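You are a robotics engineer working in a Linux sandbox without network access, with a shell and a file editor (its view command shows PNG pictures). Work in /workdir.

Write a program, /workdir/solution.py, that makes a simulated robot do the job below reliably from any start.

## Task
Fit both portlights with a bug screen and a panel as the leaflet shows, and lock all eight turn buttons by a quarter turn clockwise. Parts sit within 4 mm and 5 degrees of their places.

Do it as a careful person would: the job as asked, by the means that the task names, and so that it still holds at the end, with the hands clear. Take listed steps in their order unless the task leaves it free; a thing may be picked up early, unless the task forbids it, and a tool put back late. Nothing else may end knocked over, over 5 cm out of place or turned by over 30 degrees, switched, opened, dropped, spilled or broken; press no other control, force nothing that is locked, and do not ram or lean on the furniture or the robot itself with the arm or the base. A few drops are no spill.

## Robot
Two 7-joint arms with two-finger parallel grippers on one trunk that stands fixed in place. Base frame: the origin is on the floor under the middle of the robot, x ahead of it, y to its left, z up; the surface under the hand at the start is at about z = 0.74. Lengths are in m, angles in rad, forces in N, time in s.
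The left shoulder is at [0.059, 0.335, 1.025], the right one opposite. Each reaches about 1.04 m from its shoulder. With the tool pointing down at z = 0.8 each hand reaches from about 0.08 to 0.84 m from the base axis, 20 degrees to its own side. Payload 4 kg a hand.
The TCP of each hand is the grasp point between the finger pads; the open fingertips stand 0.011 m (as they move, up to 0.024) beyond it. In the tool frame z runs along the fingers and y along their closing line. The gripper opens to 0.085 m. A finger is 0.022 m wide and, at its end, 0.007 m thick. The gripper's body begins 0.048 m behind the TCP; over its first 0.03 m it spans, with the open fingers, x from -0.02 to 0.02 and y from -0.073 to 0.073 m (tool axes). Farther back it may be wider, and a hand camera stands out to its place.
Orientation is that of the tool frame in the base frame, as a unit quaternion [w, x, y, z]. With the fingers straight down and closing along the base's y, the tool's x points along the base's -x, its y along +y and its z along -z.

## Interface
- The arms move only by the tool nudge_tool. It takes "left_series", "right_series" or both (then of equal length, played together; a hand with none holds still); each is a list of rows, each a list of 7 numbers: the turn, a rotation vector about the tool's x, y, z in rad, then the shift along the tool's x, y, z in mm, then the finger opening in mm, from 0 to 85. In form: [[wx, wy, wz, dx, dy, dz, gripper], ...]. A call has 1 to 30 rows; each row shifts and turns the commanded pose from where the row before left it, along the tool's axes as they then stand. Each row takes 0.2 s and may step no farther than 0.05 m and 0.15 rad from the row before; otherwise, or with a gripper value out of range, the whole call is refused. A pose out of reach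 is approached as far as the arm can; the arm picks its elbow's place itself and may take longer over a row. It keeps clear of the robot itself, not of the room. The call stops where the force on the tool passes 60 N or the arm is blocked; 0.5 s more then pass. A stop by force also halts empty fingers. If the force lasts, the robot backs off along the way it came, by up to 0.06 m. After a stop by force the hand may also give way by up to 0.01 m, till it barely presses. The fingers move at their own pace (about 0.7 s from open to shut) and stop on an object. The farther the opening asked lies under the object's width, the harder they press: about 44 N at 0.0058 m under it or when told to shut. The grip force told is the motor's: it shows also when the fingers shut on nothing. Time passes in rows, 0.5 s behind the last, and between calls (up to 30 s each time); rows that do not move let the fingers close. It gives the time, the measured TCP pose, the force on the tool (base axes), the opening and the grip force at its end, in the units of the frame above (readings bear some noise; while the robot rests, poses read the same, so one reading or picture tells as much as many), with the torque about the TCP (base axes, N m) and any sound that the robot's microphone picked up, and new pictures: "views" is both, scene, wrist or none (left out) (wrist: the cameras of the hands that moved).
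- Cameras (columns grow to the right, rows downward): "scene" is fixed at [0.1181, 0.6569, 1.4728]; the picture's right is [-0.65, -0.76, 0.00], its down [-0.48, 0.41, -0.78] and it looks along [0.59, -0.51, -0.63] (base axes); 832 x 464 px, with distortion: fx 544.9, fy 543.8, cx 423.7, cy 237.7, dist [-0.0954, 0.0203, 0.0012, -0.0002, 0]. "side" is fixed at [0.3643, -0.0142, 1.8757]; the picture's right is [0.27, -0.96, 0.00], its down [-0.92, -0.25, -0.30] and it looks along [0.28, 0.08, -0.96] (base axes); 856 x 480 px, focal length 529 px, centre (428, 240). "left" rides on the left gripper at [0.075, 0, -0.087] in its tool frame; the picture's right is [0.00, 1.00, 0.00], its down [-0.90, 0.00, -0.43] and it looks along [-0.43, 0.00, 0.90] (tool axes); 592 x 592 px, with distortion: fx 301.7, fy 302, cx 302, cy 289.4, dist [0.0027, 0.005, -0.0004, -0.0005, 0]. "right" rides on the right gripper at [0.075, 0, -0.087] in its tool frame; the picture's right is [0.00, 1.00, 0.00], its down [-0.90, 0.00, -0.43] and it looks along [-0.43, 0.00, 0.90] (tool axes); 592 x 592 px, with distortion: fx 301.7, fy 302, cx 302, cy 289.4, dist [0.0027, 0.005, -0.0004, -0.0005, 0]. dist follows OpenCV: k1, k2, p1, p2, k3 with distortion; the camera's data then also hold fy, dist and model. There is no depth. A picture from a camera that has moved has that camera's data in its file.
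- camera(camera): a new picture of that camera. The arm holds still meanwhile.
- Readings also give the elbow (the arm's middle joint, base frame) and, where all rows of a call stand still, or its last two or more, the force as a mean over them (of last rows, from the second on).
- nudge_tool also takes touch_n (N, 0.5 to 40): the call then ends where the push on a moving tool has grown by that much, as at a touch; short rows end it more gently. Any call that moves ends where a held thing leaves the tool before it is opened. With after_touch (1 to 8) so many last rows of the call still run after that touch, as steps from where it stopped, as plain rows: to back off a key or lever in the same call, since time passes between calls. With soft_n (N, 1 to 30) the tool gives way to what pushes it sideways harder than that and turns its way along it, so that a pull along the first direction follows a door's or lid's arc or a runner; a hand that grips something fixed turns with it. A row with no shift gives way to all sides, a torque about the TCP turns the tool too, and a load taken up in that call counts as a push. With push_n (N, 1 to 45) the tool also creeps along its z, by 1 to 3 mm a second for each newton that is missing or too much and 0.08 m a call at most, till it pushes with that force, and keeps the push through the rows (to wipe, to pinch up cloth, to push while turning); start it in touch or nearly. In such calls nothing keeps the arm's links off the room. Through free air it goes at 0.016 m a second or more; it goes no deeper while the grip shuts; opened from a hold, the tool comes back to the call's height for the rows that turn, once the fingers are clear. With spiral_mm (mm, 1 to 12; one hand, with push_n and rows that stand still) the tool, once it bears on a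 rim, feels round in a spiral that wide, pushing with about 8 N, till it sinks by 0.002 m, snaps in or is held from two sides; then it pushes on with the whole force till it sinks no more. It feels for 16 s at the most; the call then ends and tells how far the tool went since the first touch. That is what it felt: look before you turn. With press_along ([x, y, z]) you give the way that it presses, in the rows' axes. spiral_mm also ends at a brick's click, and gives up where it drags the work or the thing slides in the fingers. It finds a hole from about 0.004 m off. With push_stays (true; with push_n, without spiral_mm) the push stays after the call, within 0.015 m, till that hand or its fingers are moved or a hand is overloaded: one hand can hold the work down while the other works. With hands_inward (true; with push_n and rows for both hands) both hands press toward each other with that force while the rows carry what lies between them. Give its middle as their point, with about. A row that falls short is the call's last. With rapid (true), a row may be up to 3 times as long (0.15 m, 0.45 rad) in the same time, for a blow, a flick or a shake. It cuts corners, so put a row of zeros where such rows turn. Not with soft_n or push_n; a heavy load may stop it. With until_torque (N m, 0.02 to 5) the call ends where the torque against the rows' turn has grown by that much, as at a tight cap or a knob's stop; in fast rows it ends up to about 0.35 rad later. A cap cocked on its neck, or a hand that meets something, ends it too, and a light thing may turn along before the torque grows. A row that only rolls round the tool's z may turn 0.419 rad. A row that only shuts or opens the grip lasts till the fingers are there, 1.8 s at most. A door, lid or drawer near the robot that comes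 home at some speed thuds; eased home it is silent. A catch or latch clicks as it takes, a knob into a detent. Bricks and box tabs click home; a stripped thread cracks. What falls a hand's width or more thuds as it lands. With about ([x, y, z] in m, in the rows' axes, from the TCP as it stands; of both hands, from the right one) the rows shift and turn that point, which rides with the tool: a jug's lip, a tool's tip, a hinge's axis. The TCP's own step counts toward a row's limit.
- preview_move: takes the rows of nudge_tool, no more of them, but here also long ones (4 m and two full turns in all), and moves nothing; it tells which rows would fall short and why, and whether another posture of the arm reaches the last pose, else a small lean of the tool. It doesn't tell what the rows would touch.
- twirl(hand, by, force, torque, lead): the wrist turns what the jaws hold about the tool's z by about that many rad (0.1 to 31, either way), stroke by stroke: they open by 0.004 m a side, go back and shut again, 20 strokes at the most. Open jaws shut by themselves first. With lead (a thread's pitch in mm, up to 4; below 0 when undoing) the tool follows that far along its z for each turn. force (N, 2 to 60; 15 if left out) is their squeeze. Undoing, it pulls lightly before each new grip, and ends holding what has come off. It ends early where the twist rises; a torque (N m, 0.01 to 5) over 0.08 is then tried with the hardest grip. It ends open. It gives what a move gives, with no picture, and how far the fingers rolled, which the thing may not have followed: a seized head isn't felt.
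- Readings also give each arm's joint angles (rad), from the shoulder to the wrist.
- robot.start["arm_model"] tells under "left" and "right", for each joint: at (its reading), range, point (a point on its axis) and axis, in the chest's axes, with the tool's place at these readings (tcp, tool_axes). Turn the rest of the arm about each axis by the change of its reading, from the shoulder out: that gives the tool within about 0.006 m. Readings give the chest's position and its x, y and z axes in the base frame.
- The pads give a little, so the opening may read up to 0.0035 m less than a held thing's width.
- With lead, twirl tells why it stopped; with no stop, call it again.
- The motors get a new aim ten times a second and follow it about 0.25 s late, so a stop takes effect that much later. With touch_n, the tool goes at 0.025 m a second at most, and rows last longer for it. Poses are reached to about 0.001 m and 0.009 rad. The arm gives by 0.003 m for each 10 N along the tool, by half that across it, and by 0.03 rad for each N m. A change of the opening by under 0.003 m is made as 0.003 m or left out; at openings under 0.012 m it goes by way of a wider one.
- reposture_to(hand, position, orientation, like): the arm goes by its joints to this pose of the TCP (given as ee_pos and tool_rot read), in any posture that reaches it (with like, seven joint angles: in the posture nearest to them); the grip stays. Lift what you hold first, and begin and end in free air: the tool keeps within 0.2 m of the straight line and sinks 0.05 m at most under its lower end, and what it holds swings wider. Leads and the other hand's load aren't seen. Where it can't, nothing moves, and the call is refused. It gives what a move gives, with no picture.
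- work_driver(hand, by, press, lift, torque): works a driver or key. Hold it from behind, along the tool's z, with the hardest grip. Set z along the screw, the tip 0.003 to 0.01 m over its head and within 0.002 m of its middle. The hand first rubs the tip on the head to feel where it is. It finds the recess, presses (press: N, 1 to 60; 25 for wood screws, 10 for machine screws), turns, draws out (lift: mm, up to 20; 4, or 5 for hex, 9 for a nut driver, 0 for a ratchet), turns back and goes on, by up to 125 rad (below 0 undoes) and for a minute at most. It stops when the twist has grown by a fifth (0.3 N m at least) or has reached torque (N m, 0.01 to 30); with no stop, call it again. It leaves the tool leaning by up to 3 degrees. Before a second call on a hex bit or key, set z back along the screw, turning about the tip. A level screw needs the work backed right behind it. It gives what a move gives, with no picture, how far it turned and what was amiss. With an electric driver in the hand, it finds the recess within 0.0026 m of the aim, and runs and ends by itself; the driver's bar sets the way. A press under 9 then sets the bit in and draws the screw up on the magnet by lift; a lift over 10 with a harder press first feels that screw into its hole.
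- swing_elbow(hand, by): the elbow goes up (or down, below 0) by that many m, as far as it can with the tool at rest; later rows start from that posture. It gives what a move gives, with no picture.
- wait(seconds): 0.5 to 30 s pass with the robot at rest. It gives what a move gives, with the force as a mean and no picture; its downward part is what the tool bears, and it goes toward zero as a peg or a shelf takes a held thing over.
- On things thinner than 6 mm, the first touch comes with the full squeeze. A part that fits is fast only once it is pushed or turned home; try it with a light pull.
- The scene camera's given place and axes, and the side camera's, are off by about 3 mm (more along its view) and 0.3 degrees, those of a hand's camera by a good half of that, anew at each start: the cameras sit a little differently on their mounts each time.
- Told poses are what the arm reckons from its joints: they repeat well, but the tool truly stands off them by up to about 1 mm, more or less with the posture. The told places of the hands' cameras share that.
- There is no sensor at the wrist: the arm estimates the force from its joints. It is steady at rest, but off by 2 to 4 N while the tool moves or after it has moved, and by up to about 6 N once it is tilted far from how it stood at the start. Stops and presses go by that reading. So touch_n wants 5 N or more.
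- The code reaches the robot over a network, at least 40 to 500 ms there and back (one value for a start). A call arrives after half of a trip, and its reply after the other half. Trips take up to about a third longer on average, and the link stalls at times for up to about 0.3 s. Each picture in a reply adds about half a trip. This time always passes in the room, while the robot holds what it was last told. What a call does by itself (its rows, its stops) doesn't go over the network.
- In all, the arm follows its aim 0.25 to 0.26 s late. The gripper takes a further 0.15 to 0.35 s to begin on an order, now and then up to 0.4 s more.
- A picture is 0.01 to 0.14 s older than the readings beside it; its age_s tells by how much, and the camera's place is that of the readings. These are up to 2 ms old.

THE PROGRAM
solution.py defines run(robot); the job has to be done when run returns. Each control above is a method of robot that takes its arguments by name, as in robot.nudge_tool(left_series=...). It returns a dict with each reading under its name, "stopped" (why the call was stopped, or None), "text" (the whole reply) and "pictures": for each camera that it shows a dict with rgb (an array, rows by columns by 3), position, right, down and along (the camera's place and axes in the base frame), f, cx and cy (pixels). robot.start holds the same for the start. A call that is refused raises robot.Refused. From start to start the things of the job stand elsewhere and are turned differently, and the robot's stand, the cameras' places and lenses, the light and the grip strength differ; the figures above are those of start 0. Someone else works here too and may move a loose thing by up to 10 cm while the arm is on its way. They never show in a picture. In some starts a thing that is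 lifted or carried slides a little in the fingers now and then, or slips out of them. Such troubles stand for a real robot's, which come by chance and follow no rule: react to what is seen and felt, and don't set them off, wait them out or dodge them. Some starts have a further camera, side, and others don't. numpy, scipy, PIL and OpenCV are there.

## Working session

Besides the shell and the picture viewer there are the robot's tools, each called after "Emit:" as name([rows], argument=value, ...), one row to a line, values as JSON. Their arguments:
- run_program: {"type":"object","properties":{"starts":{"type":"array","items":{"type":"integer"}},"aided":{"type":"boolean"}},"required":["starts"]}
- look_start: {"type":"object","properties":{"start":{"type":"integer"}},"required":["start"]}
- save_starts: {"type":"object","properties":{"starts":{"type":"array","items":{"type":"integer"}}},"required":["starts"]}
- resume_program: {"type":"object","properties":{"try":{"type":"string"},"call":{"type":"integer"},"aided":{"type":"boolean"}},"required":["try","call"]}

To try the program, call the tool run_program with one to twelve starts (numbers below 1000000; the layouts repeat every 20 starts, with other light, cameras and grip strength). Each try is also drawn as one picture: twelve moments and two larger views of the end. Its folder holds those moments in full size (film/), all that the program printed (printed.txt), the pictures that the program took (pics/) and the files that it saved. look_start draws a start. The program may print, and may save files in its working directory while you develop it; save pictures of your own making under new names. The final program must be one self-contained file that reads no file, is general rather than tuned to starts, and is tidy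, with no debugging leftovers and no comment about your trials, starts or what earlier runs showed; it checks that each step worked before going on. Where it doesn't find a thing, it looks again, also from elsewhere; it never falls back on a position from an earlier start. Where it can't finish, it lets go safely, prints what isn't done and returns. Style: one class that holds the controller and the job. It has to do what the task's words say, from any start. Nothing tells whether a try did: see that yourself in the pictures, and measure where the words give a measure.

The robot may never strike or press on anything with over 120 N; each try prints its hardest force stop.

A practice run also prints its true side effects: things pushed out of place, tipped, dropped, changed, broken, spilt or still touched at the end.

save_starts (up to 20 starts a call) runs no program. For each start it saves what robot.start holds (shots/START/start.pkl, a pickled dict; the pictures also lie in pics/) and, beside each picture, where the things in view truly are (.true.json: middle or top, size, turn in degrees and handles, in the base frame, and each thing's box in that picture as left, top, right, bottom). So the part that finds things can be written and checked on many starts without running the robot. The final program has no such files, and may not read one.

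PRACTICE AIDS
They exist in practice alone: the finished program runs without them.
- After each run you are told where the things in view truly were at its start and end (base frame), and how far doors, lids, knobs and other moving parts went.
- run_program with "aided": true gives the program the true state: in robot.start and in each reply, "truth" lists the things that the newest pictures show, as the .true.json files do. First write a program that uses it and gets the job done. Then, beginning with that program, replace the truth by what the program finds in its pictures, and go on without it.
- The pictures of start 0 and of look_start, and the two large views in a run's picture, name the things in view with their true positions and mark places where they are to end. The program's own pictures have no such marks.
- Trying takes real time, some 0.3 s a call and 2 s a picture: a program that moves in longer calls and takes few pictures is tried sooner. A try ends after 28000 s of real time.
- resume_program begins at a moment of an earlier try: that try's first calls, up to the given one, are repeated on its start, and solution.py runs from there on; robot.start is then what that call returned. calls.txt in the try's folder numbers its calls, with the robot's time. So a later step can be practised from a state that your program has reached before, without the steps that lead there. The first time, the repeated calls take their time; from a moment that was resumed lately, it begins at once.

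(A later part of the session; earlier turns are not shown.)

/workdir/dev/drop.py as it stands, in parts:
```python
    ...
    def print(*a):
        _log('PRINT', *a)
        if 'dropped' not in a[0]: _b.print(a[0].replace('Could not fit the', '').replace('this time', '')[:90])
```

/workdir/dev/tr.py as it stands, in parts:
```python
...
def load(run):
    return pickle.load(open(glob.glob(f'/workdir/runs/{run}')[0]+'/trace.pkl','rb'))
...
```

View /workdir/dev/m39.png

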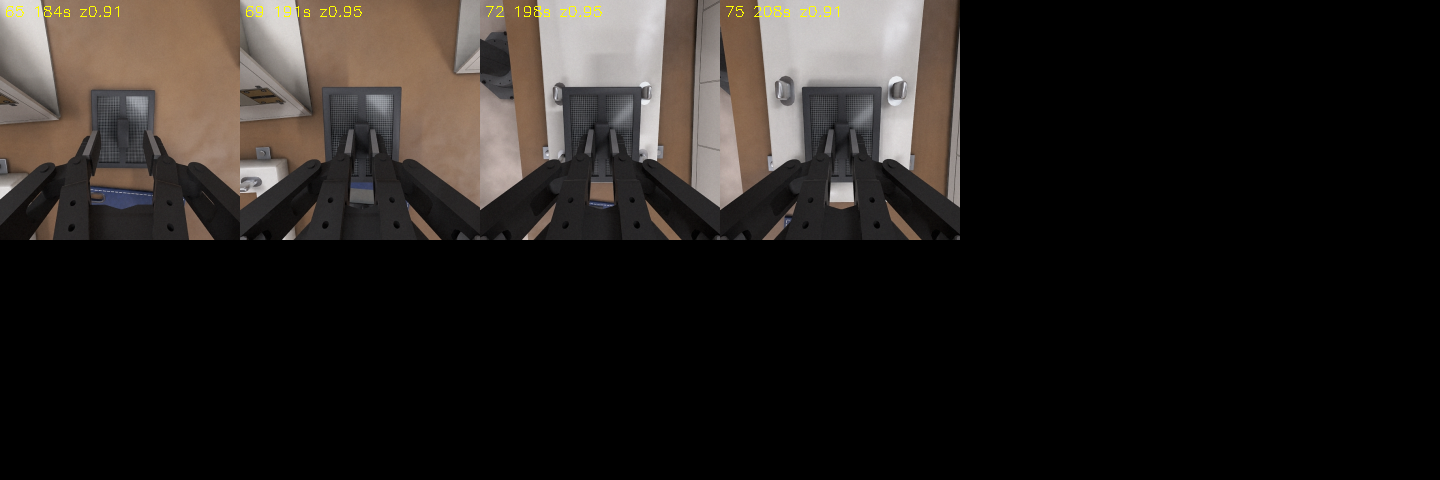

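Emit:
run_program(starts=[11204,12226,13247,14270,15291,16314,17335,18357,19378,20399])

```text
start 11204: the program ran to its end; ended at 387 s after 166 calls; force stops 0; side effects: none; picture: runs/017_start11204/film.png
truly, at the start (base frame, m): bug screen middle [0.886, 0.374, 0.75], turned 107.0 degrees; blue window panel middle [0.621, -0.353, 0.753], turned 83.0 degrees; bug screen middle [0.834, -0.275, 0.75], turned -62.0 degrees; beige shade panel middle [0.663, 0.424, 0.753], turned -137.0 degrees; sixth portlight turn button middle [0.599, -0.13, 0.782], turned to 0.0 degrees (shut 0.0, open 90.0); fifth portlight turn button middle [0.599, -0.03, 0.782], turned to 0.0 degrees (shut 0.0, open 90.0); first portlight turn button middle [0.599, 0.27, 0.782], turned to 0.0 degrees (shut 0.0, open 90.0); second portlight turn button middle [0.599, 0.17, 0.782], turned to 0.0 degrees (shut 0.0, open 90.0); eighth portlight turn button middle [0.721, -0.13, 0.782], turned to 0.0 degrees (shut 0.0, open 90.0); seventh portlight turn button middle [0.721, -0.03, 0.782], turned to 0.0 degrees (shut 0.0, open 90.0); third portlight turn button middle [0.721, 0.27, 0.782], turned to 0.0 degrees (shut 0.0, open 90.0); fourth portlight turn button middle [0.721, 0.17, 0.782], turned to 0.0 degrees (shut 0.0, open 90.0)
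truly, at the end (base frame, m): bug screen middle [0.66, 0.219, 0.757], turned 90.0 degrees; blue window panel middle [0.662, 0.22, 0.783], turned 90.0 degrees; bug screen middle [0.66, -0.08, 0.757], turned -90.0 degrees; beige shade panel middle [0.66, -0.08, 0.783], turned -90.0 degrees; white kit box left lid wing middle [0.607, -0.678, 0.741], turned to 0.0 degrees (shut 90.0, open 0.0); first portlight turn button middle [0.599, 0.27, 0.782], turned to 90.0 degrees (shut 0.0, open 90.0); white kit box lid flap middle [0.71, -0.596, 0.741], turned to 0.0 degrees (shut 90.0, open 0.0); white kit box left back ear middle [0.596, -0.771, 0.741], turned to 0.0 degrees (shut 90.0, open 0.0)
truly, parts that move: sixth portlight turn button turns from 0 (shut) to 90 (open) degrees: 0 at the start, 0 to 90 on the way, 90 at the end; fifth portlight turn button turns from 0 (shut) to 90 (open) degrees: 0 at the start, 0 to 90 on the way, 90 at the end; first portlight turn button turns from 0 (shut) to 90 (open) degrees: 0 at the start, 0 to 90 on the way, 90 at the end; second portlight turn button turns from 0 (shut) to 90 (open) degrees: 0 at the start, 0 to 90 on the way, 90 at the end; eighth portlight turn button turns from 0 (shut) to 90 (open) degrees: 0 at the start, 0 to 90 on the way, 90 at the end; seventh portlight turn button turns from 0 (shut) to 90 (open) degrees: 0 at the start, 0 to 90 on the way, 90 at the end; third portlight turn button turns from 0 (shut) to 90 (open) degrees: 0 at the start, 0 to 90 on the way, 90 at the end; fourth portlight turn button turns from 0 (shut) to 90 (open) degrees: 0 at the start, 0 to 90 on the way, 90 at the end
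All done.

start 12226: the program ran to its end; ended at 377 s after 168 calls; force stops 0; side effects: none; picture: runs/017_start12226/film.png
truly, at the start (base frame, m): bug screen middle [0.86, 0.289, 0.75], turned -135.0 degrees; blue window panel middle [0.653, -0.381, 0.753], turned -167.0 degrees; bug screen middle [0.84, -0.393, 0.75], turned -15.0 degrees; beige shade panel middle [0.64, 0.316, 0.753], turned -102.0 degrees; sixth portlight turn button middle [0.599, -0.23, 0.782], turned to 0.0 degrees (shut 0.0, open 90.0); first portlight turn button middle [0.599, 0.17, 0.782], turned to 0.0 degrees (shut 0.0, open 90.0); second portlight turn button middle [0.599, 0.07, 0.782], turned to 0.0 degrees (shut 0.0, open 90.0); fifth portlight turn button middle [0.599, -0.13, 0.782], turned to 0.0 degrees (shut 0.0, open 90.0); eighth portlight turn button middle [0.721, -0.23, 0.782], turned to 0.0 degrees (shut 0.0, open 90.0); third portlight turn button middle [0.721, 0.17, 0.782], turned to 0.0 degrees (shut 0.0, open 90.0); fourth portlight turn button middle [0.721, 0.07, 0.782], turned to 0.0 degrees (shut 0.0, open 90.0); seventh portlight turn button middle [0.721, -0.13, 0.782], turned to 0.0 degrees (shut 0.0, open 90.0)
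truly, at the end (base frame, m): bug screen middle [0.661, 0.12, 0.757], turned 90.0 degrees; blue window panel middle [0.659, 0.12, 0.783], turned -90.0 degrees; bug screen middle [0.661, -0.18, 0.757], turned 90.0 degrees; beige shade panel middle [0.661, -0.181, 0.783], turned -90.0 degrees; sixth portlight turn button middle [0.599, -0.23, 0.782], turned to 90.0 degrees (shut 0.0, open 90.0); white kit box left lid wing middle [0.607, -0.778, 0.741], turned to 0.0 degrees (shut 90.0, open 0.0)
truly, parts that move: sixth portlight turn button turns from 0 (shut) to 90 (open) degrees: 0 at the start, 0 to 90 on the way, 90 at the end; first portlight turn button turns from 0 (shut) to 90 (open) degrees: 0 at the start, 0 to 90 on the way, 90 at the end; second portlight turn button turns from 0 (shut) to 90 (open) degrees: 0 at the start, 0 to 90 on the way, 90 at the end; fifth portlight turn button turns from 0 (shut) to 90 (open) degrees: 0 at the start, 0 to 90 on the way, 90 at the end; eighth portlight turn button turns from 0 (shut) to 90 (open) degrees: 0 at the start, 0 to 90 on the way, 90 at the end; third portlight turn button turns from 0 (shut) to 90 (open) degrees: 0 at the start, 0 to 90 on the way, 90 at the end; fourth portlight turn button turns from 0 (shut) to 90 (open) degrees: 0 at the start, 0 to 90 on the way, 90 at the end; seventh portlight turn button turns from 0 (shut) to 90 (open) degrees: 0 at the start, 0 to 90 on the way, 90 at the end
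All done.

start 13247: the program ran to its end; ended at 403 s after 166 calls; force stops 0; side effects: none; picture: runs/017_start13247/film.png
truly, at the start (base frame, m): bug screen middle [0.823, 0.338, 0.75], turned 103.0 degrees; blue window panel middle [0.659, -0.389, 0.753], turned 104.0 degrees; bug screen middle [0.925, -0.301, 0.75], turned 95.0 degrees; beige shade panel middle [0.65, 0.328, 0.753], turned 175.0 degrees; first portlight turn button middle [0.599, 0.17, 0.782], turned to 0.0 degrees (shut 0.0, open 90.0); second portlight turn button middle [0.599, 0.07, 0.782], turned to 0.0 degrees (shut 0.0, open 90.0); sixth portlight turn button middle [0.599, -0.23, 0.782], turned to 0.0 degrees (shut 0.0, open 90.0); fifth portlight turn button middle [0.599, -0.13, 0.782], turned to 0.0 degrees (shut 0.0, open 90.0); third portlight turn button middle [0.721, 0.17, 0.782], turned to 0.0 degrees (shut 0.0, open 90.0); fourth portlight turn button middle [0.721, 0.07, 0.782], turned to 0.0 degrees (shut 0.0, open 90.0); eighth portlight turn button middle [0.721, -0.23, 0.782], turned to 0.0 degrees (shut 0.0, open 90.0); seventh portlight turn button middle [0.721, -0.13, 0.782], turned to 0.0 degrees (shut 0.0, open 90.0)
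truly, at the end (base frame, m): bug screen middle [0.661, 0.119, 0.757], turned 90.0 degrees; blue window panel middle [0.661, 0.12, 0.783], turned 90.0 degrees; bug screen middle [0.661, -0.179, 0.757], turned 90.0 degrees; beige shade panel middle [0.66, -0.18, 0.783], turned -90.0 degrees; white kit box left lid wing middle [0.607, -0.778, 0.741], turned to 0.0 degrees (shut 90.0, open 0.0); sixth portlight turn button middle [0.599, -0.23, 0.782], turned to 90.0 degrees (shut 0.0, open 90.0)
truly, parts that move: first portlight turn button turns from 0 (shut) to 90 (open) degrees: 0 at the start, 0 to 90 on the way, 90 at the end; second portlight turn button turns from 0 (shut) to 90 (open) degrees: 0 at the start, 0 to 90 on the way, 90 at the end; sixth portlight turn button turns from 0 (shut) to 90 (open) degrees: 0 at the start, 0 to 90 on the way, 90 at the end; fifth portlight turn button turns from 0 (shut) to 90 (open) degrees: 0 at the start, 0 to 90 on the way, 90 at the end; third portlight turn button turns from 0 (shut) to 90 (open) degrees: 0 at the start, 0 to 90 on the way, 90 at the end; fourth portlight turn button turns from 0 (shut) to 90 (open) degrees: 0 at the start, 0 to 90 on the way, 90 at the end; eighth portlight turn button turns from 0 (shut) to 90 (open) degrees: 0 at the start, 0 to 90 on the way, 90 at the end; seventh portlight turn button turns from 0 (shut) to 90 (open) degrees: 0 at the start, 0 to 90 on the way, 90 at the end
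All done.

start 14270: the program ran to its end; ended at 381 s after 169 calls; force stops 0; side effects: none; picture: runs/017_start14270/film.png
truly, at the start (base frame, m): bug screen middle [0.848, 0.276, 0.75], turned 75.0 degrees; blue window panel middle [0.635, -0.326, 0.753], turned 174.0 degrees; bug screen middle [0.829, -0.378, 0.75], turned -84.0 degrees; beige shade panel middle [0.637, 0.348, 0.753], turned 177.0 degrees; first portlight turn button middle [0.599, 0.22, 0.782], turned to 0.0 degrees (shut 0.0, open 90.0); second portlight turn button middle [0.599, 0.12, 0.782], turned to 0.0 degrees (shut 0.0, open 90.0); sixth portlight turn button middle [0.599, -0.18, 0.782], turned to 0.0 degrees (shut 0.0, open 90.0); third portlight turn button middle [0.721, 0.22, 0.782], turned to 0.0 degrees (shut 0.0, open 90.0); fifth portlight turn button middle [0.599, -0.08, 0.782], turned to 0.0 degrees (shut 0.0, open 90.0); fourth portlight turn button middle [0.721, 0.12, 0.782], turned to 0.0 degrees (shut 0.0, open 90.0); eighth portlight turn button middle [0.721, -0.18, 0.782], turned to 0.0 degrees (shut 0.0, open 90.0); seventh portlight turn button middle [0.721, -0.08, 0.782], turned to 0.0 degrees (shut 0.0, open 90.0)
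truly, at the end (base frame, m): bug screen middle [0.66, 0.17, 0.757], turned 90.0 degrees; blue window panel middle [0.66, 0.171, 0.783], turned 90.0 degrees; bug screen middle [0.66, -0.13, 0.757], turned -90.0 degrees; beige shade panel middle [0.659, -0.129, 0.783], turned -90.0 degrees; white kit box left lid wing middle [0.607, -0.728, 0.741], turned to 0.0 degrees (shut 90.0, open 0.0); white kit box lid flap middle [0.71, -0.646, 0.741], turned to 0.0 degrees (shut 90.0, open 0.0)
truly, parts that move: first portlight turn button turns from 0 (shut) to 90 (open) degrees: 0 at the start, 0 to 90 on the way, 90 at the end; second portlight turn button turns from 0 (shut) to 90 (open) degrees: 0 at the start, 0 to 90 on the way, 90 at the end; sixth portlight turn button turns from 0 (shut) to 90 (open) degrees: 0 at the start, 0 to 90 on the way, 90 at the end; third portlight turn button turns from 0 (shut) to 90 (open) degrees: 0 at the start, 0 to 90 on the way, 90 at the end; fifth portlight turn button turns from 0 (shut) to 90 (open) degrees: 0 at the start, 0 to 90 on the way, 90 at the end; fourth portlight turn button turns from 0 (shut) to 90 (open) degrees: 0 at the start, 0 to 90 on the way, 90 at the end; eighth portlight turn button turns from 0 (shut) to 90 (open) degrees: 0 at the start, 0 to 90 on the way, 90 at the end; seventh portlight turn button turns from 0 (shut) to 90 (open) degrees: 0 at the start, 0 to 90 on the way, 90 at the end
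All done.

start 15291: the program ran to its end; ended at 459 s after 176 calls; force stops 0; side effects: none; picture: runs/017_start15291/film.png
truly, at the start (base frame, m): bug screen middle [0.934, 0.316, 0.75], turned 105.0 degrees; blue window panel middle [0.65, -0.406, 0.753], turned -61.0 degrees; bug screen middle [0.823, -0.368, 0.75], turned 84.0 degrees; beige shade panel middle [0.723, 0.311, 0.753], turned -93.0 degrees; first portlight turn button middle [0.599, 0.17, 0.782], turned to 0.0 degrees (shut 0.0, open 90.0); second portlight turn button middle [0.599, 0.07, 0.782], turned to 0.0 degrees (shut 0.0, open 90.0); sixth portlight turn button middle [0.599, -0.23, 0.782], turned to 0.0 degrees (shut 0.0, open 90.0); fifth portlight turn button middle [0.599, -0.13, 0.782], turned to 0.0 degrees (shut 0.0, open 90.0); third portlight turn button middle [0.721, 0.17, 0.782], turned to 0.0 degrees (shut 0.0, open 90.0); fourth portlight turn button middle [0.721, 0.07, 0.782], turned to 0.0 degrees (shut 0.0, open 90.0); eighth portlight turn button middle [0.721, -0.23, 0.782], turned to 0.0 degrees (shut 0.0, open 90.0); seventh portlight turn button middle [0.721, -0.13, 0.782], turned to 0.0 degrees (shut 0.0, open 90.0)
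truly, at the end (base frame, m): bug screen middle [0.66, 0.12, 0.757], turned 90.0 degrees; blue window panel middle [0.661, 0.12, 0.783], turned -90.0 degrees; bug screen middle [0.659, -0.18, 0.757], turned 90.0 degrees; beige shade panel middle [0.659, -0.182, 0.783], turned -90.0 degrees; sixth portlight turn button middle [0.599, -0.23, 0.782], turned to 90.0 degrees (shut 0.0, open 90.0); white kit box left lid wing middle [0.607, -0.778, 0.741], turned to 0.0 degrees (shut 90.0, open 0.0)
truly, parts that move: first portlight turn button turns from 0 (shut) to 90 (open) degrees: 0 at the start, 0 to 90 on the way, 90 at the end; second portlight turn button turns from 0 (shut) to 90 (open) degrees: 0 at the start, 0 to 90 on the way, 90 at the end; sixth portlight turn button turns from 0 (shut) to 90 (open) degrees: 0 at the start, 0 to 90 on the way, 90 at the end; fifth portlight turn button turns from 0 (shut) to 90 (open) degrees: 0 at the start, 0 to 90 on the way, 90 at the end; third portlight turn button turns from 0 (shut) to 90 (open) degrees: 0 at the start, 0 to 90 on the way, 90 at the end; fourth portlight turn button turns from 0 (shut) to 90 (open) degrees: 0 at the start, 0 to 90 on the way, 90 at the end; eighth portlight turn button turns from 0 (shut) to 90 (open) degrees: 0 at the start, 0 to 90 on the way, 90 at the end; seventh portlight turn button turns from 0 (shut) to 90 (open) degrees: 0 at the start, 0 to 90 on the way, 90 at the end
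All done.

start 16314: the program ran to its end; ended at 409 s after 169 calls; force stops 0; side effects: none; picture: runs/017_start16314/film.png
truly, at the start (base frame, m): bug screen middle [0.833, 0.445, 0.75], turned 21.0 degrees; blue window panel middle [0.684, -0.406, 0.753], turned 89.0 degrees; bug screen middle [0.909, -0.231, 0.75], turned 7.0 degrees; beige shade panel middle [0.638, 0.41, 0.753], turned -178.0 degrees; first portlight turn button middle [0.599, 0.27, 0.782], turned to 0.0 degrees (shut 0.0, open 90.0); second portlight turn button middle [0.599, 0.17, 0.782], turned to 0.0 degrees (shut 0.0, open 90.0); third portlight turn button middle [0.721, 0.27, 0.782], turned to 0.0 degrees (shut 0.0, open 90.0); sixth portlight turn button middle [0.599, -0.13, 0.782], turned to 0.0 degrees (shut 0.0, open 90.0); fourth portlight turn button middle [0.721, 0.17, 0.782], turned to 0.0 degrees (shut 0.0, open 90.0); fifth portlight turn button middle [0.599, -0.03, 0.782], turned to 0.0 degrees (shut 0.0, open 90.0); eighth portlight turn button middle [0.721, -0.13, 0.782], turned to 0.0 degrees (shut 0.0, open 90.0); seventh portlight turn button middle [0.721, -0.03, 0.782], turned to 0.0 degrees (shut 0.0, open 90.0)
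truly, at the end (base frame, m): bug screen middle [0.661, 0.22, 0.757], turned 90.0 degrees; blue window panel middle [0.66, 0.221, 0.783], turned -90.0 degrees; bug screen middle [0.66, -0.081, 0.757], turned 90.0 degrees; beige shade panel middle [0.661, -0.081, 0.783], turned 90.0 degrees; white kit box left lid wing middle [0.608, -0.677, 0.741], turned to 0.0 degrees (shut 90.0, open 0.0); first portlight turn button middle [0.599, 0.27, 0.782], turned to 90.0 degrees (shut 0.0, open 90.0); white kit box lid flap middle [0.71, -0.596, 0.741], turned to 0.0 degrees (shut 90.0, open 0.0); white kit box left back ear middle [0.596, -0.771, 0.741], turned to 0.0 degrees (shut 90.0, open 0.0)
truly, parts that move: first portlight turn button turns from 0 (shut) to 90 (open) degrees: 0 at the start, 0 to 90 on the way, 90 at the end; second portlight turn button turns from 0 (shut) to 90 (open) degrees: 0 at the start, 0 to 90 on the way, 90 at the end; third portlight turn button turns from 0 (shut) to 90 (open) degrees: 0 at the start, 0 to 90 on the way, 90 at the end; sixth portlight turn button turns from 0 (shut) to 90 (open) degrees: 0 at the start, 0 to 90 on the way, 90 at the end; fourth portlight turn button turns from 0 (shut) to 90 (open) degrees: 0 at the start, 0 to 90 on the way, 90 at the end; fifth portlight turn button turns from 0 (shut) to 90 (open) degrees: 0 at the start, 0 to 90 on the way, 90 at the end; eighth portlight turn button turns from 0 (shut) to 90 (open) degrees: 0 at the start, 0 to 90 on the way, 90 at the end; seventh portlight turn button turns from 0 (shut) to 90 (open) degrees: 0 at the start, 0 to 90 on the way, 90 at the end
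All done.

start 17335: the program ran to its end; ended at 417 s after 187 calls; force stops 0; side effects: none; picture: runs/017_start17335/film.png
truly, at the start (base frame, m): bug screen middle [0.826, 0.208, 0.75], turned 172.0 degrees; blue window panel middle [0.645, -0.486, 0.753], turned -26.0 degrees; bug screen middle [0.864, -0.436, 0.75], turned -61.0 degrees; beige shade panel middle [0.607, 0.271, 0.753], turned -90.0 degrees; sixth portlight turn button middle [0.599, -0.28, 0.782], turned to 0.0 degrees (shut 0.0, open 90.0); fifth portlight turn button middle [0.599, -0.18, 0.782], turned to 0.0 degrees (shut 0.0, open 90.0); first portlight turn button middle [0.599, 0.12, 0.782], turned to 0.0 degrees (shut 0.0, open 90.0); second portlight turn button middle [0.599, 0.02, 0.782], turned to 0.0 degrees (shut 0.0, open 90.0); eighth portlight turn button middle [0.721, -0.28, 0.782], turned to 0.0 degrees (shut 0.0, open 90.0); seventh portlight turn button middle [0.721, -0.18, 0.782], turned to 0.0 degrees (shut 0.0, open 90.0); third portlight turn button middle [0.721, 0.12, 0.782], turned to 0.0 degrees (shut 0.0, open 90.0); fourth portlight turn button middle [0.721, 0.02, 0.782], turned to 0.0 degrees (shut 0.0, open 90.0)
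truly, at the end (base frame, m): bug screen middle [0.659, 0.071, 0.757], turned 90.0 degrees; blue window panel middle [0.661, 0.071, 0.783], turned 90.0 degrees; bug screen middle [0.66, -0.231, 0.757], turned -90.0 degrees; beige shade panel middle [0.66, -0.229, 0.783], turned -90.0 degrees; sixth portlight turn button middle [0.599, -0.28, 0.782], turned to 90.0 degrees (shut 0.0, open 90.0)
truly, parts that move: sixth portlight turn button turns from 0 (shut) to 90 (open) degrees: 0 at the start, 0 to 90 on the way, 90 at the end; fifth portlight turn button turns from 0 (shut) to 90 (open) degrees: 0 at the start, 0 to 90 on the way, 90 at the end; first portlight turn button turns from 0 (shut) to 90 (open) degrees: 0 at the start, 0 to 90 on the way, 90 at the end; second portlight turn button turns from 0 (shut) to 90 (open) degrees: 0 at the start, 0 to 90 on the way, 90 at the end; eighth portlight turn button turns from 0 (shut) to 90 (open) degrees: 0 at the start, 0 to 90 on the way, 90 at the end; seventh portlight turn button turns from 0 (shut) to 90 (open) degrees: 0 at the start, 0 to 90 on the way, 90 at the end; third portlight turn button turns from 0 (shut) to 90 (open) degrees: 0 at the start, 0 to 90 on the way, 90 at the end; fourth portlight turn button turns from 0 (shut) to 90 (open) degrees: 0 at the start, 0 to 90 on the way, 90 at the end
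Could not fit the left bug screen this time: the bug screen is no longer where it was.
All done.

start 18357: the program ran to its end; ended at 419 s after 182 calls; force stops 0; side effects: none; picture: runs/017_start18357/film.png
truly, at the start (base frame, m): bug screen middle [0.896, 0.446, 0.75], turned 53.0 degrees; blue window panel middle [0.617, -0.313, 0.753], turned 106.0 degrees; bug screen middle [0.899, -0.335, 0.75], turned -129.0 degrees; beige shade panel middle [0.648, 0.409, 0.753], turned 77.0 degrees; sixth portlight turn button middle [0.599, -0.13, 0.782], turned to 0.0 degrees (shut 0.0, open 90.0); fifth portlight turn button middle [0.599, -0.03, 0.782], turned to 0.0 degrees (shut 0.0, open 90.0); first portlight turn button middle [0.599, 0.27, 0.782], turned to 0.0 degrees (shut 0.0, open 90.0); eighth portlight turn button middle [0.721, -0.13, 0.782], turned to 0.0 degrees (shut 0.0, open 90.0); second portlight turn button middle [0.599, 0.17, 0.782], turned to 0.0 degrees (shut 0.0, open 90.0); seventh portlight turn button middle [0.721, -0.03, 0.782], turned to 0.0 degrees (shut 0.0, open 90.0); third portlight turn button middle [0.721, 0.27, 0.782], turned to 0.0 degrees (shut 0.0, open 90.0); fourth portlight turn button middle [0.721, 0.17, 0.782], turned to 0.0 degrees (shut 0.0, open 90.0)
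truly, at the end (base frame, m): bug screen middle [0.66, 0.221, 0.757], turned 90.0 degrees; blue window panel middle [0.66, 0.219, 0.783], turned 90.0 degrees; bug screen middle [0.66, -0.079, 0.757], turned -90.0 degrees; beige shade panel middle [0.66, -0.082, 0.783], turned 90.0 degrees; white kit box left lid wing middle [0.607, -0.678, 0.741], turned to 0.0 degrees (shut 90.0, open 0.0); white kit box lid flap middle [0.71, -0.596, 0.741], turned to 0.0 degrees (shut 90.0, open 0.0); white kit box left back ear middle [0.596, -0.771, 0.741], turned to 0.0 degrees (shut 90.0, open 0.0)
truly, parts that move: sixth portlight turn button turns from 0 (shut) to 90 (open) degrees: 0 at the start, 0 to 90 on the way, 90 at the end; fifth portlight turn button turns from 0 (shut) to 90 (open) degrees: 0 at the start, 0 to 90 on the way, 90 at the end; first portlight turn button turns from 0 (shut) to 90 (open) degrees: 0 at the start, 0 to 90 on the way, 90 at the end; eighth portlight turn button turns from 0 (shut) to 90 (open) degrees: 0 at the start, 0 to 90 on the way, 90 at the end; second portlight turn button turns from 0 (shut) to 90 (open) degrees: 0 at the start, 0 to 90 on the way, 90 at the end; seventh portlight turn button turns from 0 (shut) to 90 (open) degrees: 0 at the start, 0 to 90 on the way, 90 at the end; third portlight turn button turns from 0 (shut) to 90 (open) degrees: 0 at the start, 0 to 90 on the way, 90 at the end; fourth portlight turn button turns from 0 (shut) to 90 (open) degrees: 0 at the start, 0 to 90 on the way, 90 at the end
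Could not fit the right bug screen this time: the right hand did not arrive (stopped in row 5 (right hand): the held thing left the tool; the commanded pose is now the measured one).
All done.

start 19378: the program ran to its end; ended at 382 s after 168 calls; force stops 0; side effects: none; picture: runs/017_start19378/film.png
truly, at the start (base frame, m): bug screen middle [0.876, 0.392, 0.75], turned 40.0 degrees; blue window panel middle [0.666, -0.322, 0.753], turned 165.0 degrees; bug screen middle [0.92, -0.296, 0.75], turned -48.0 degrees; beige shade panel middle [0.646, 0.365, 0.753], turned 70.0 degrees; sixth portlight turn button middle [0.599, -0.18, 0.782], turned to 0.0 degrees (shut 0.0, open 90.0); fifth portlight turn button middle [0.599, -0.08, 0.782], turned to 0.0 degrees (shut 0.0, open 90.0); first portlight turn button middle [0.599, 0.22, 0.782], turned to 0.0 degrees (shut 0.0, open 90.0); second portlight turn button middle [0.599, 0.12, 0.782], turned to 0.0 degrees (shut 0.0, open 90.0); eighth portlight turn button middle [0.721, -0.18, 0.782], turned to 0.0 degrees (shut 0.0, open 90.0); seventh portlight turn button middle [0.721, -0.08, 0.782], turned to 0.0 degrees (shut 0.0, open 90.0); third portlight turn button middle [0.721, 0.22, 0.782], turned to 0.0 degrees (shut 0.0, open 90.0); fourth portlight turn button middle [0.721, 0.12, 0.782], turned to 0.0 degrees (shut 0.0, open 90.0)
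truly, at the end (base frame, m): bug screen middle [0.66, 0.17, 0.757], turned 90.0 degrees; blue window panel middle [0.66, 0.17, 0.783], turned 90.0 degrees; bug screen middle [0.659, -0.13, 0.757], turned 90.0 degrees; beige shade panel middle [0.66, -0.13, 0.783], turned 90.0 degrees; white kit box left lid wing middle [0.607, -0.728, 0.741], turned to 0.0 degrees (shut 90.0, open 0.0); white kit box lid flap middle [0.71, -0.646, 0.741], turned to 0.0 degrees (shut 90.0, open 0.0)
truly, parts that move: sixth portlight turn button turns from 0 (shut) to 90 (open) degrees: 0 at the start, 0 to 90 on the way, 90 at the end; fifth portlight turn button turns from 0 (shut) to 90 (open) degrees: 0 at the start, 0 to 90 on the way, 90 at the end; first portlight turn button turns from 0 (shut) to 90 (open) degrees: 0 at the start, 0 to 90 on the way, 90 at the end; second portlight turn button turns from 0 (shut) to 90 (open) degrees: 0 at the start, 0 to 90 on the way, 90 at the end; eighth portlight turn button turns from 0 (shut) to 90 (open) degrees: 0 at the start, 0 to 90 on the way, 90 at the end; seventh portlight turn button turns from 0 (shut) to 90 (open) degrees: 0 at the start, 0 to 90 on the way, 90 at the end; third portlight turn button turns from 0 (shut) to 90 (open) degrees: 0 at the start, 0 to 90 on the way, 90 at the end; fourth portlight turn button turns from 0 (shut) to 90 (open) degrees: 0 at the start, 0 to 90 on the way, 90 at the end
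All done.

start 20399: the program ran to its end; ended at 406 s after 165 calls; force stops 0; side effects: none; picture: runs/017_start20399/film.png
truly, at the start (base frame, m): bug screen middle [0.849, 0.282, 0.75], turned -34.0 degrees; blue window panel middle [0.635, -0.541, 0.753], turned -77.0 degrees; bug screen middle [0.836, -0.472, 0.75], turned -125.0 degrees; beige shade panel middle [0.597, 0.276, 0.753], turned -96.0 degrees; sixth portlight turn button middle [0.599, -0.28, 0.782], turned to 0.0 degrees (shut 0.0, open 90.0); first portlight turn button middle [0.599, 0.12, 0.782], turned to 0.0 degrees (shut 0.0, open 90.0); fifth portlight turn button middle [0.599, -0.18, 0.782], turned to 0.0 degrees (shut 0.0, open 90.0); second portlight turn button middle [0.599, 0.02, 0.782], turned to 0.0 degrees (shut 0.0, open 90.0); eighth portlight turn button middle [0.721, -0.28, 0.782], turned to 0.0 degrees (shut 0.0, open 90.0); seventh portlight turn button middle [0.721, -0.18, 0.782], turned to 0.0 degrees (shut 0.0, open 90.0); third portlight turn button middle [0.721, 0.12, 0.782], turned to 0.0 degrees (shut 0.0, open 90.0); fourth portlight turn button middle [0.721, 0.02, 0.782], turned to 0.0 degrees (shut 0.0, open 90.0)
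truly, at the end (base frame, m): bug screen middle [0.661, 0.069, 0.757], turned -90.0 degrees; blue window panel middle [0.66, 0.07, 0.783], turned -90.0 degrees; bug screen middle [0.66, -0.231, 0.757], turned -90.0 degrees; beige shade panel middle [0.661, -0.229, 0.783], turned -90.0 degrees; sixth portlight turn button middle [0.599, -0.28, 0.782], turned to 90.0 degrees (shut 0.0, open 90.0)
truly, parts that move: sixth portlight turn button turns from 0 (shut) to 90 (open) degrees: 0 at the start, 0 to 90 on the way, 90 at the end; first portlight turn button turns from 0 (shut) to 90 (open) degrees: 0 at the start, 0 to 90 on the way, 90 at the end; fifth portlight turn button turns from 0 (shut) to 90 (open) degrees: 0 at the start, 0 to 90 on the way, 90 at the end; second portlight turn button turns from 0 (shut) to 90 (open) degrees: 0 at the start, 0 to 90 on the way, 90 at the end; eighth portlight turn button turns from 0 (shut) to 90 (open) degrees: 0 at the start, 0 to 90 on the way, 90 at the end; seventh portlight turn button turns from 0 (shut) to 90 (open) degrees: 0 at the start, 0 to 90 on the way, 90 at the end; third portlight turn button turns from 0 (shut) to 90 (open) degrees: 0 at the start, 0 to 90 on the way, 90 at the end; fourth portlight turn button turns from 0 (shut) to 90 (open) degrees: 0 at the start, 0 to 90 on the way, 90 at the end
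All done.
```

```bash
cd /workdir/dev; for r in 016_start7129 016_start10196 017_start17335 017_start18357; do echo $r; python - $r <<'E'
import sys,glob,json,os
o=[]
for f in sorted(glob.glob(f'../runs/{sys.argv[1]}/pics/*.json')):
    b=os.path.basename(f)[:-5]
    if b.endswith(('left','right')) and 25<int(b[:3])<110:
        p=json.load(open(f))['position'];o.append('%s%s(%.2f,%.2f,%.2f)'%(b[:3],b[4],*p))
print(' '.join(o))
E
done
```

```text
016_start7129
029l(0.55,0.33,1.19) 029r(0.55,-0.33,1.20) 034l(0.90,0.14,1.00) 037l(0.91,0.13,0.92) 042l(0.90,0.14,0.96) 045l(0.64,0.02,0.96) 047l(0.64,0.02,0.92) 053l(0.63,0.02,1.01) 057l(0.55,0.33,1.19) 057r(0.55,-0.33,1.19) 062r(0.84,-0.51,1.00) 065r(0.85,-0.51,0.91) 069r(0.84,-0.51,0.95) 072r(0.66,-0.24,0.95) 075r(0.66,-0.24,0.91) 081r(0.66,-0.25,1.00) 085l(0.55,0.33,1.19) 085r(0.55,-0.33,1.19) 090r(0.68,-0.51,0.99) 092r(0.69,-0.52,0.90) 097l(0.55,0.33,1.19) 097r(0.55,-0.33,1.19) 102r(0.67,-0.57,1.00) 104r(0.68,-0.57,0.90) 109r(0.68,-0.58,0.95)
016_start10196
030l(0.55,0.33,1.19) 030r(0.55,-0.33,1.19) 035l(0.90,0.38,1.00) 038l(0.91,0.37,0.92) 043l(0.91,0.37,0.96) 047l(0.66,0.08,0.96) 049l(0.66,0.08,0.92) 055l(0.66,0.10,1.03) 059l(0.71,0.07,1.02) 062l(0.71,0.07,0.94) 067l(0.71,0.07,0.95) 070l(0.66,0.27,0.95) 072l(0.66,0.27,0.91) 078l(0.66,0.27,1.00) 082l(0.55,0.33,1.19) 082r(0.55,-0.33,1.19) 087r(0.92,-0.30,1.00) 089r(0.94,-0.30,0.92) 094l(0.55,0.33,1.19) 094r(0.55,-0.33,1.20) 099r(0.88,-0.26,1.00) 101r(0.89,-0.26,0.91) 106r(0.89,-0.26,0.96)
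017_start17335
029l(0.55,0.33,1.19) 029r(0.55,-0.33,1.20) 034l(0.84,0.21,1.00) 037l(0.86,0.20,0.91) 042l(0.55,0.33,1.19) 042r(0.55,-0.33,1.20) 047l(0.86,0.28,1.00) 049l(0.88,0.28,0.91) 055l(0.88,0.28,0.96) 058l(0.66,0.04,0.96) 060l(0.65,0.04,0.92) 062l(0.65,0.04,0.92) 068l(0.66,0.05,1.01) 072l(0.55,0.33,1.19) 072r(0.55,-0.33,1.19) 077r(0.85,-0.41,1.00) 079r(0.86,-0.43,0.92) 084r(0.86,-0.43,0.96) 087r(0.66,-0.22,0.96) 089r(0.66,-0.22,0.92) 091r(0.66,-0.22,0.93) 097r(0.66,-0.20,1.01) 101l(0.55,0.33,1.19) 101r(0.55,-0.33,1.19) 106r(0.63,-0.51,1.00) 108r(0.63,-0.52,0.91)
017_start18357
029l(0.55,0.33,1.19) 029r(0.55,-0.33,1.20) 034l(0.88,0.43,1.00) 037l(0.89,0.44,0.92) 042l(0.89,0.44,0.96) 045l(0.66,0.21,0.96) 047l(0.66,0.21,0.92) 049l(0.66,0.21,0.92) 056l(0.66,0.19,1.01) 060l(0.55,0.33,1.20) 060r(0.55,-0.33,1.20) 065r(0.87,-0.37,1.00) 067r(0.88,-0.35,0.92) 077l(0.55,0.33,1.19) 077r(0.55,-0.33,1.20) 082r(0.88,-0.35,1.00) 084r(0.89,-0.34,0.92) 089r(0.89,-0.34,0.96) 092r(0.66,-0.09,0.96) 094r(0.66,-0.09,0.92) 100r(0.66,-0.11,1.01) 104l(0.55,0.33,1.19) 104r(0.55,-0.33,1.20) 109l(0.61,-0.29,1.00)
```

```bash
cd /workdir/dev; python - <<'E'
import cv2,numpy as np
sets=[('016_start7129',['085_right','090_right','092_right','097_right']),('016_start10196',['082_right','087_right','089_right','094_right']),
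('017_start17335',['029_left','034_left','037_left','042_left']),('017_start18357',['060_right','065_right','067_right','077_right'])]
rows=[]
for run,names in sets:
    ims=[]
    for n in names:
        im=cv2.resize(cv2.imread(f'../runs/{run}/pics/{n}.png'),(270,270),interpolation=cv2.INTER_AREA)
        cv2.putText(im,run[9:]+' '+n,(4,264),0,0.5,(0,255,255),1);ims.append(im)
    rows.append(np.hstack(ims))
cv2.imwrite('m39.png',np.vstack(rows))
E
cd /workdir; md5sum solution.py runs/016_start1000/solution.py runs/017_start20399/solution.py; grep -n -E "open\(|pickle|truth|imread|imwrite|print\(" solution.py; grep -c "^class " solution.py
```

```text
0915a89bdb1aa4b3ce66ef2697d4356d  solution.py
0915a89bdb1aa4b3ce66ef2697d4356d  runs/016_start1000/solution.py
0915a89bdb1aa4b3ce66ef2697d4356d  runs/017_start20399/solution.py
609:        print("Not done: " + "; ".join(step[0] for step in steps) if steps else "All done.")
623:            print(f"Could not {name} this time: {trouble}.")
1
```

View /workdir/dev/m39.png

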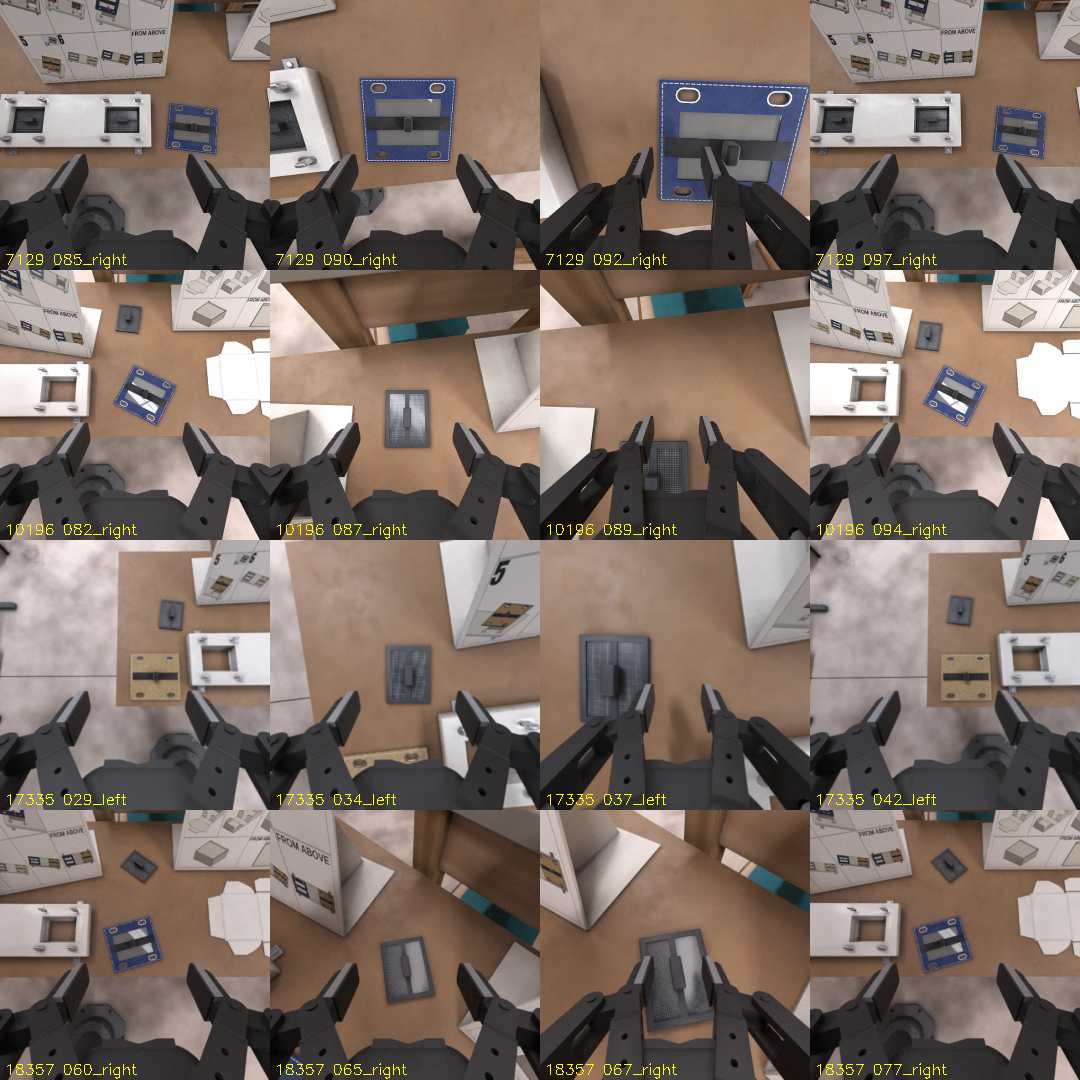

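```bash
cd /workdir && md5sum solution.py dev/main_v4.py && python3 -c "import ast;ast.parse(open('solution.py').read());print('parses')" && grep -nE "open\(|pickle|imread|imwrite|truth|\.save\(" solution.py; grep -nE "^class |^def " solution.py; wc -l solution.py
```

```text
0915a89bdb1aa4b3ce66ef2697d4356d  solution.py
0915a89bdb1aa4b3ce66ef2697d4356d  dev/main_v4.py
parses
65:def pose_of(position=(0, 0, 0), turn=(0, 0, 0)):
72:def yawed(angle, position=(0, 0, 0)):
76:def raised(pose, height):
80:def apply(pose, points):
84:def difference(start, end):
90:def distance(pose, other):
95:def close_to(pose, other, shift, angle):
100:def facing_like(pose, other):
105:def yaw_of(pose):
109:def tool_pose(position, heading, lean):
114:def grasp_pose(heading, lean):
122:def viewpoint(grasp):
129:def shoulder_of(hand):
133:def heading_of(hand, tool):
140:def path_through(hand, poses, stride):
154:def rows_along(path, opening):
159:def strain(hand, tool):
176:def rectangle(half_x, half_y, profile, probe, kind=BORDER, centre=(0, 0), hole=False, gap=0):
195:def oval(centre_x, centre_y, half_x, half_y, z):
205:def rounded(bottom, top, radius):
211:def edge_model(*groups):
260:def corners_of(part):
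266:def make_view(picture, opening, mount_error):
287:def project(view, points):
300:def sample(image, pixels):
304:def mark_ports(view, frame):
313:def from_above(view, z):
319:def table_colour(view):
325:def balance(view, table):
330:def colour_classes(colours):
338:def colour_maps(views, z):
347:def lattice(thing, pitch):
353:def pattern_areas(thing, offsets):
359:def search_pattern(views, thing, z):
375:def likeness(view, part, pose):
387:def map_clearance(views, known, front):
409:def hidden_by(view, points, parts):
423:def steps_across(contrasts, kind):
434:def find_edges(view, model, pose, reach, covers):
476:def fit_edges(views, model, guess, spread, reach, covers=()):
505:def promising_poses(view, model, guess):
524:def fit_freely(view, part, guess):
533:def fit_lying(view, part, guess):
543:def hanging_poses(seat):
552:def is_seated(view, part, seat):
561:def detect(views, part):
581:class PortlightFitter:
982:def run(robot):
983 solution.py
```

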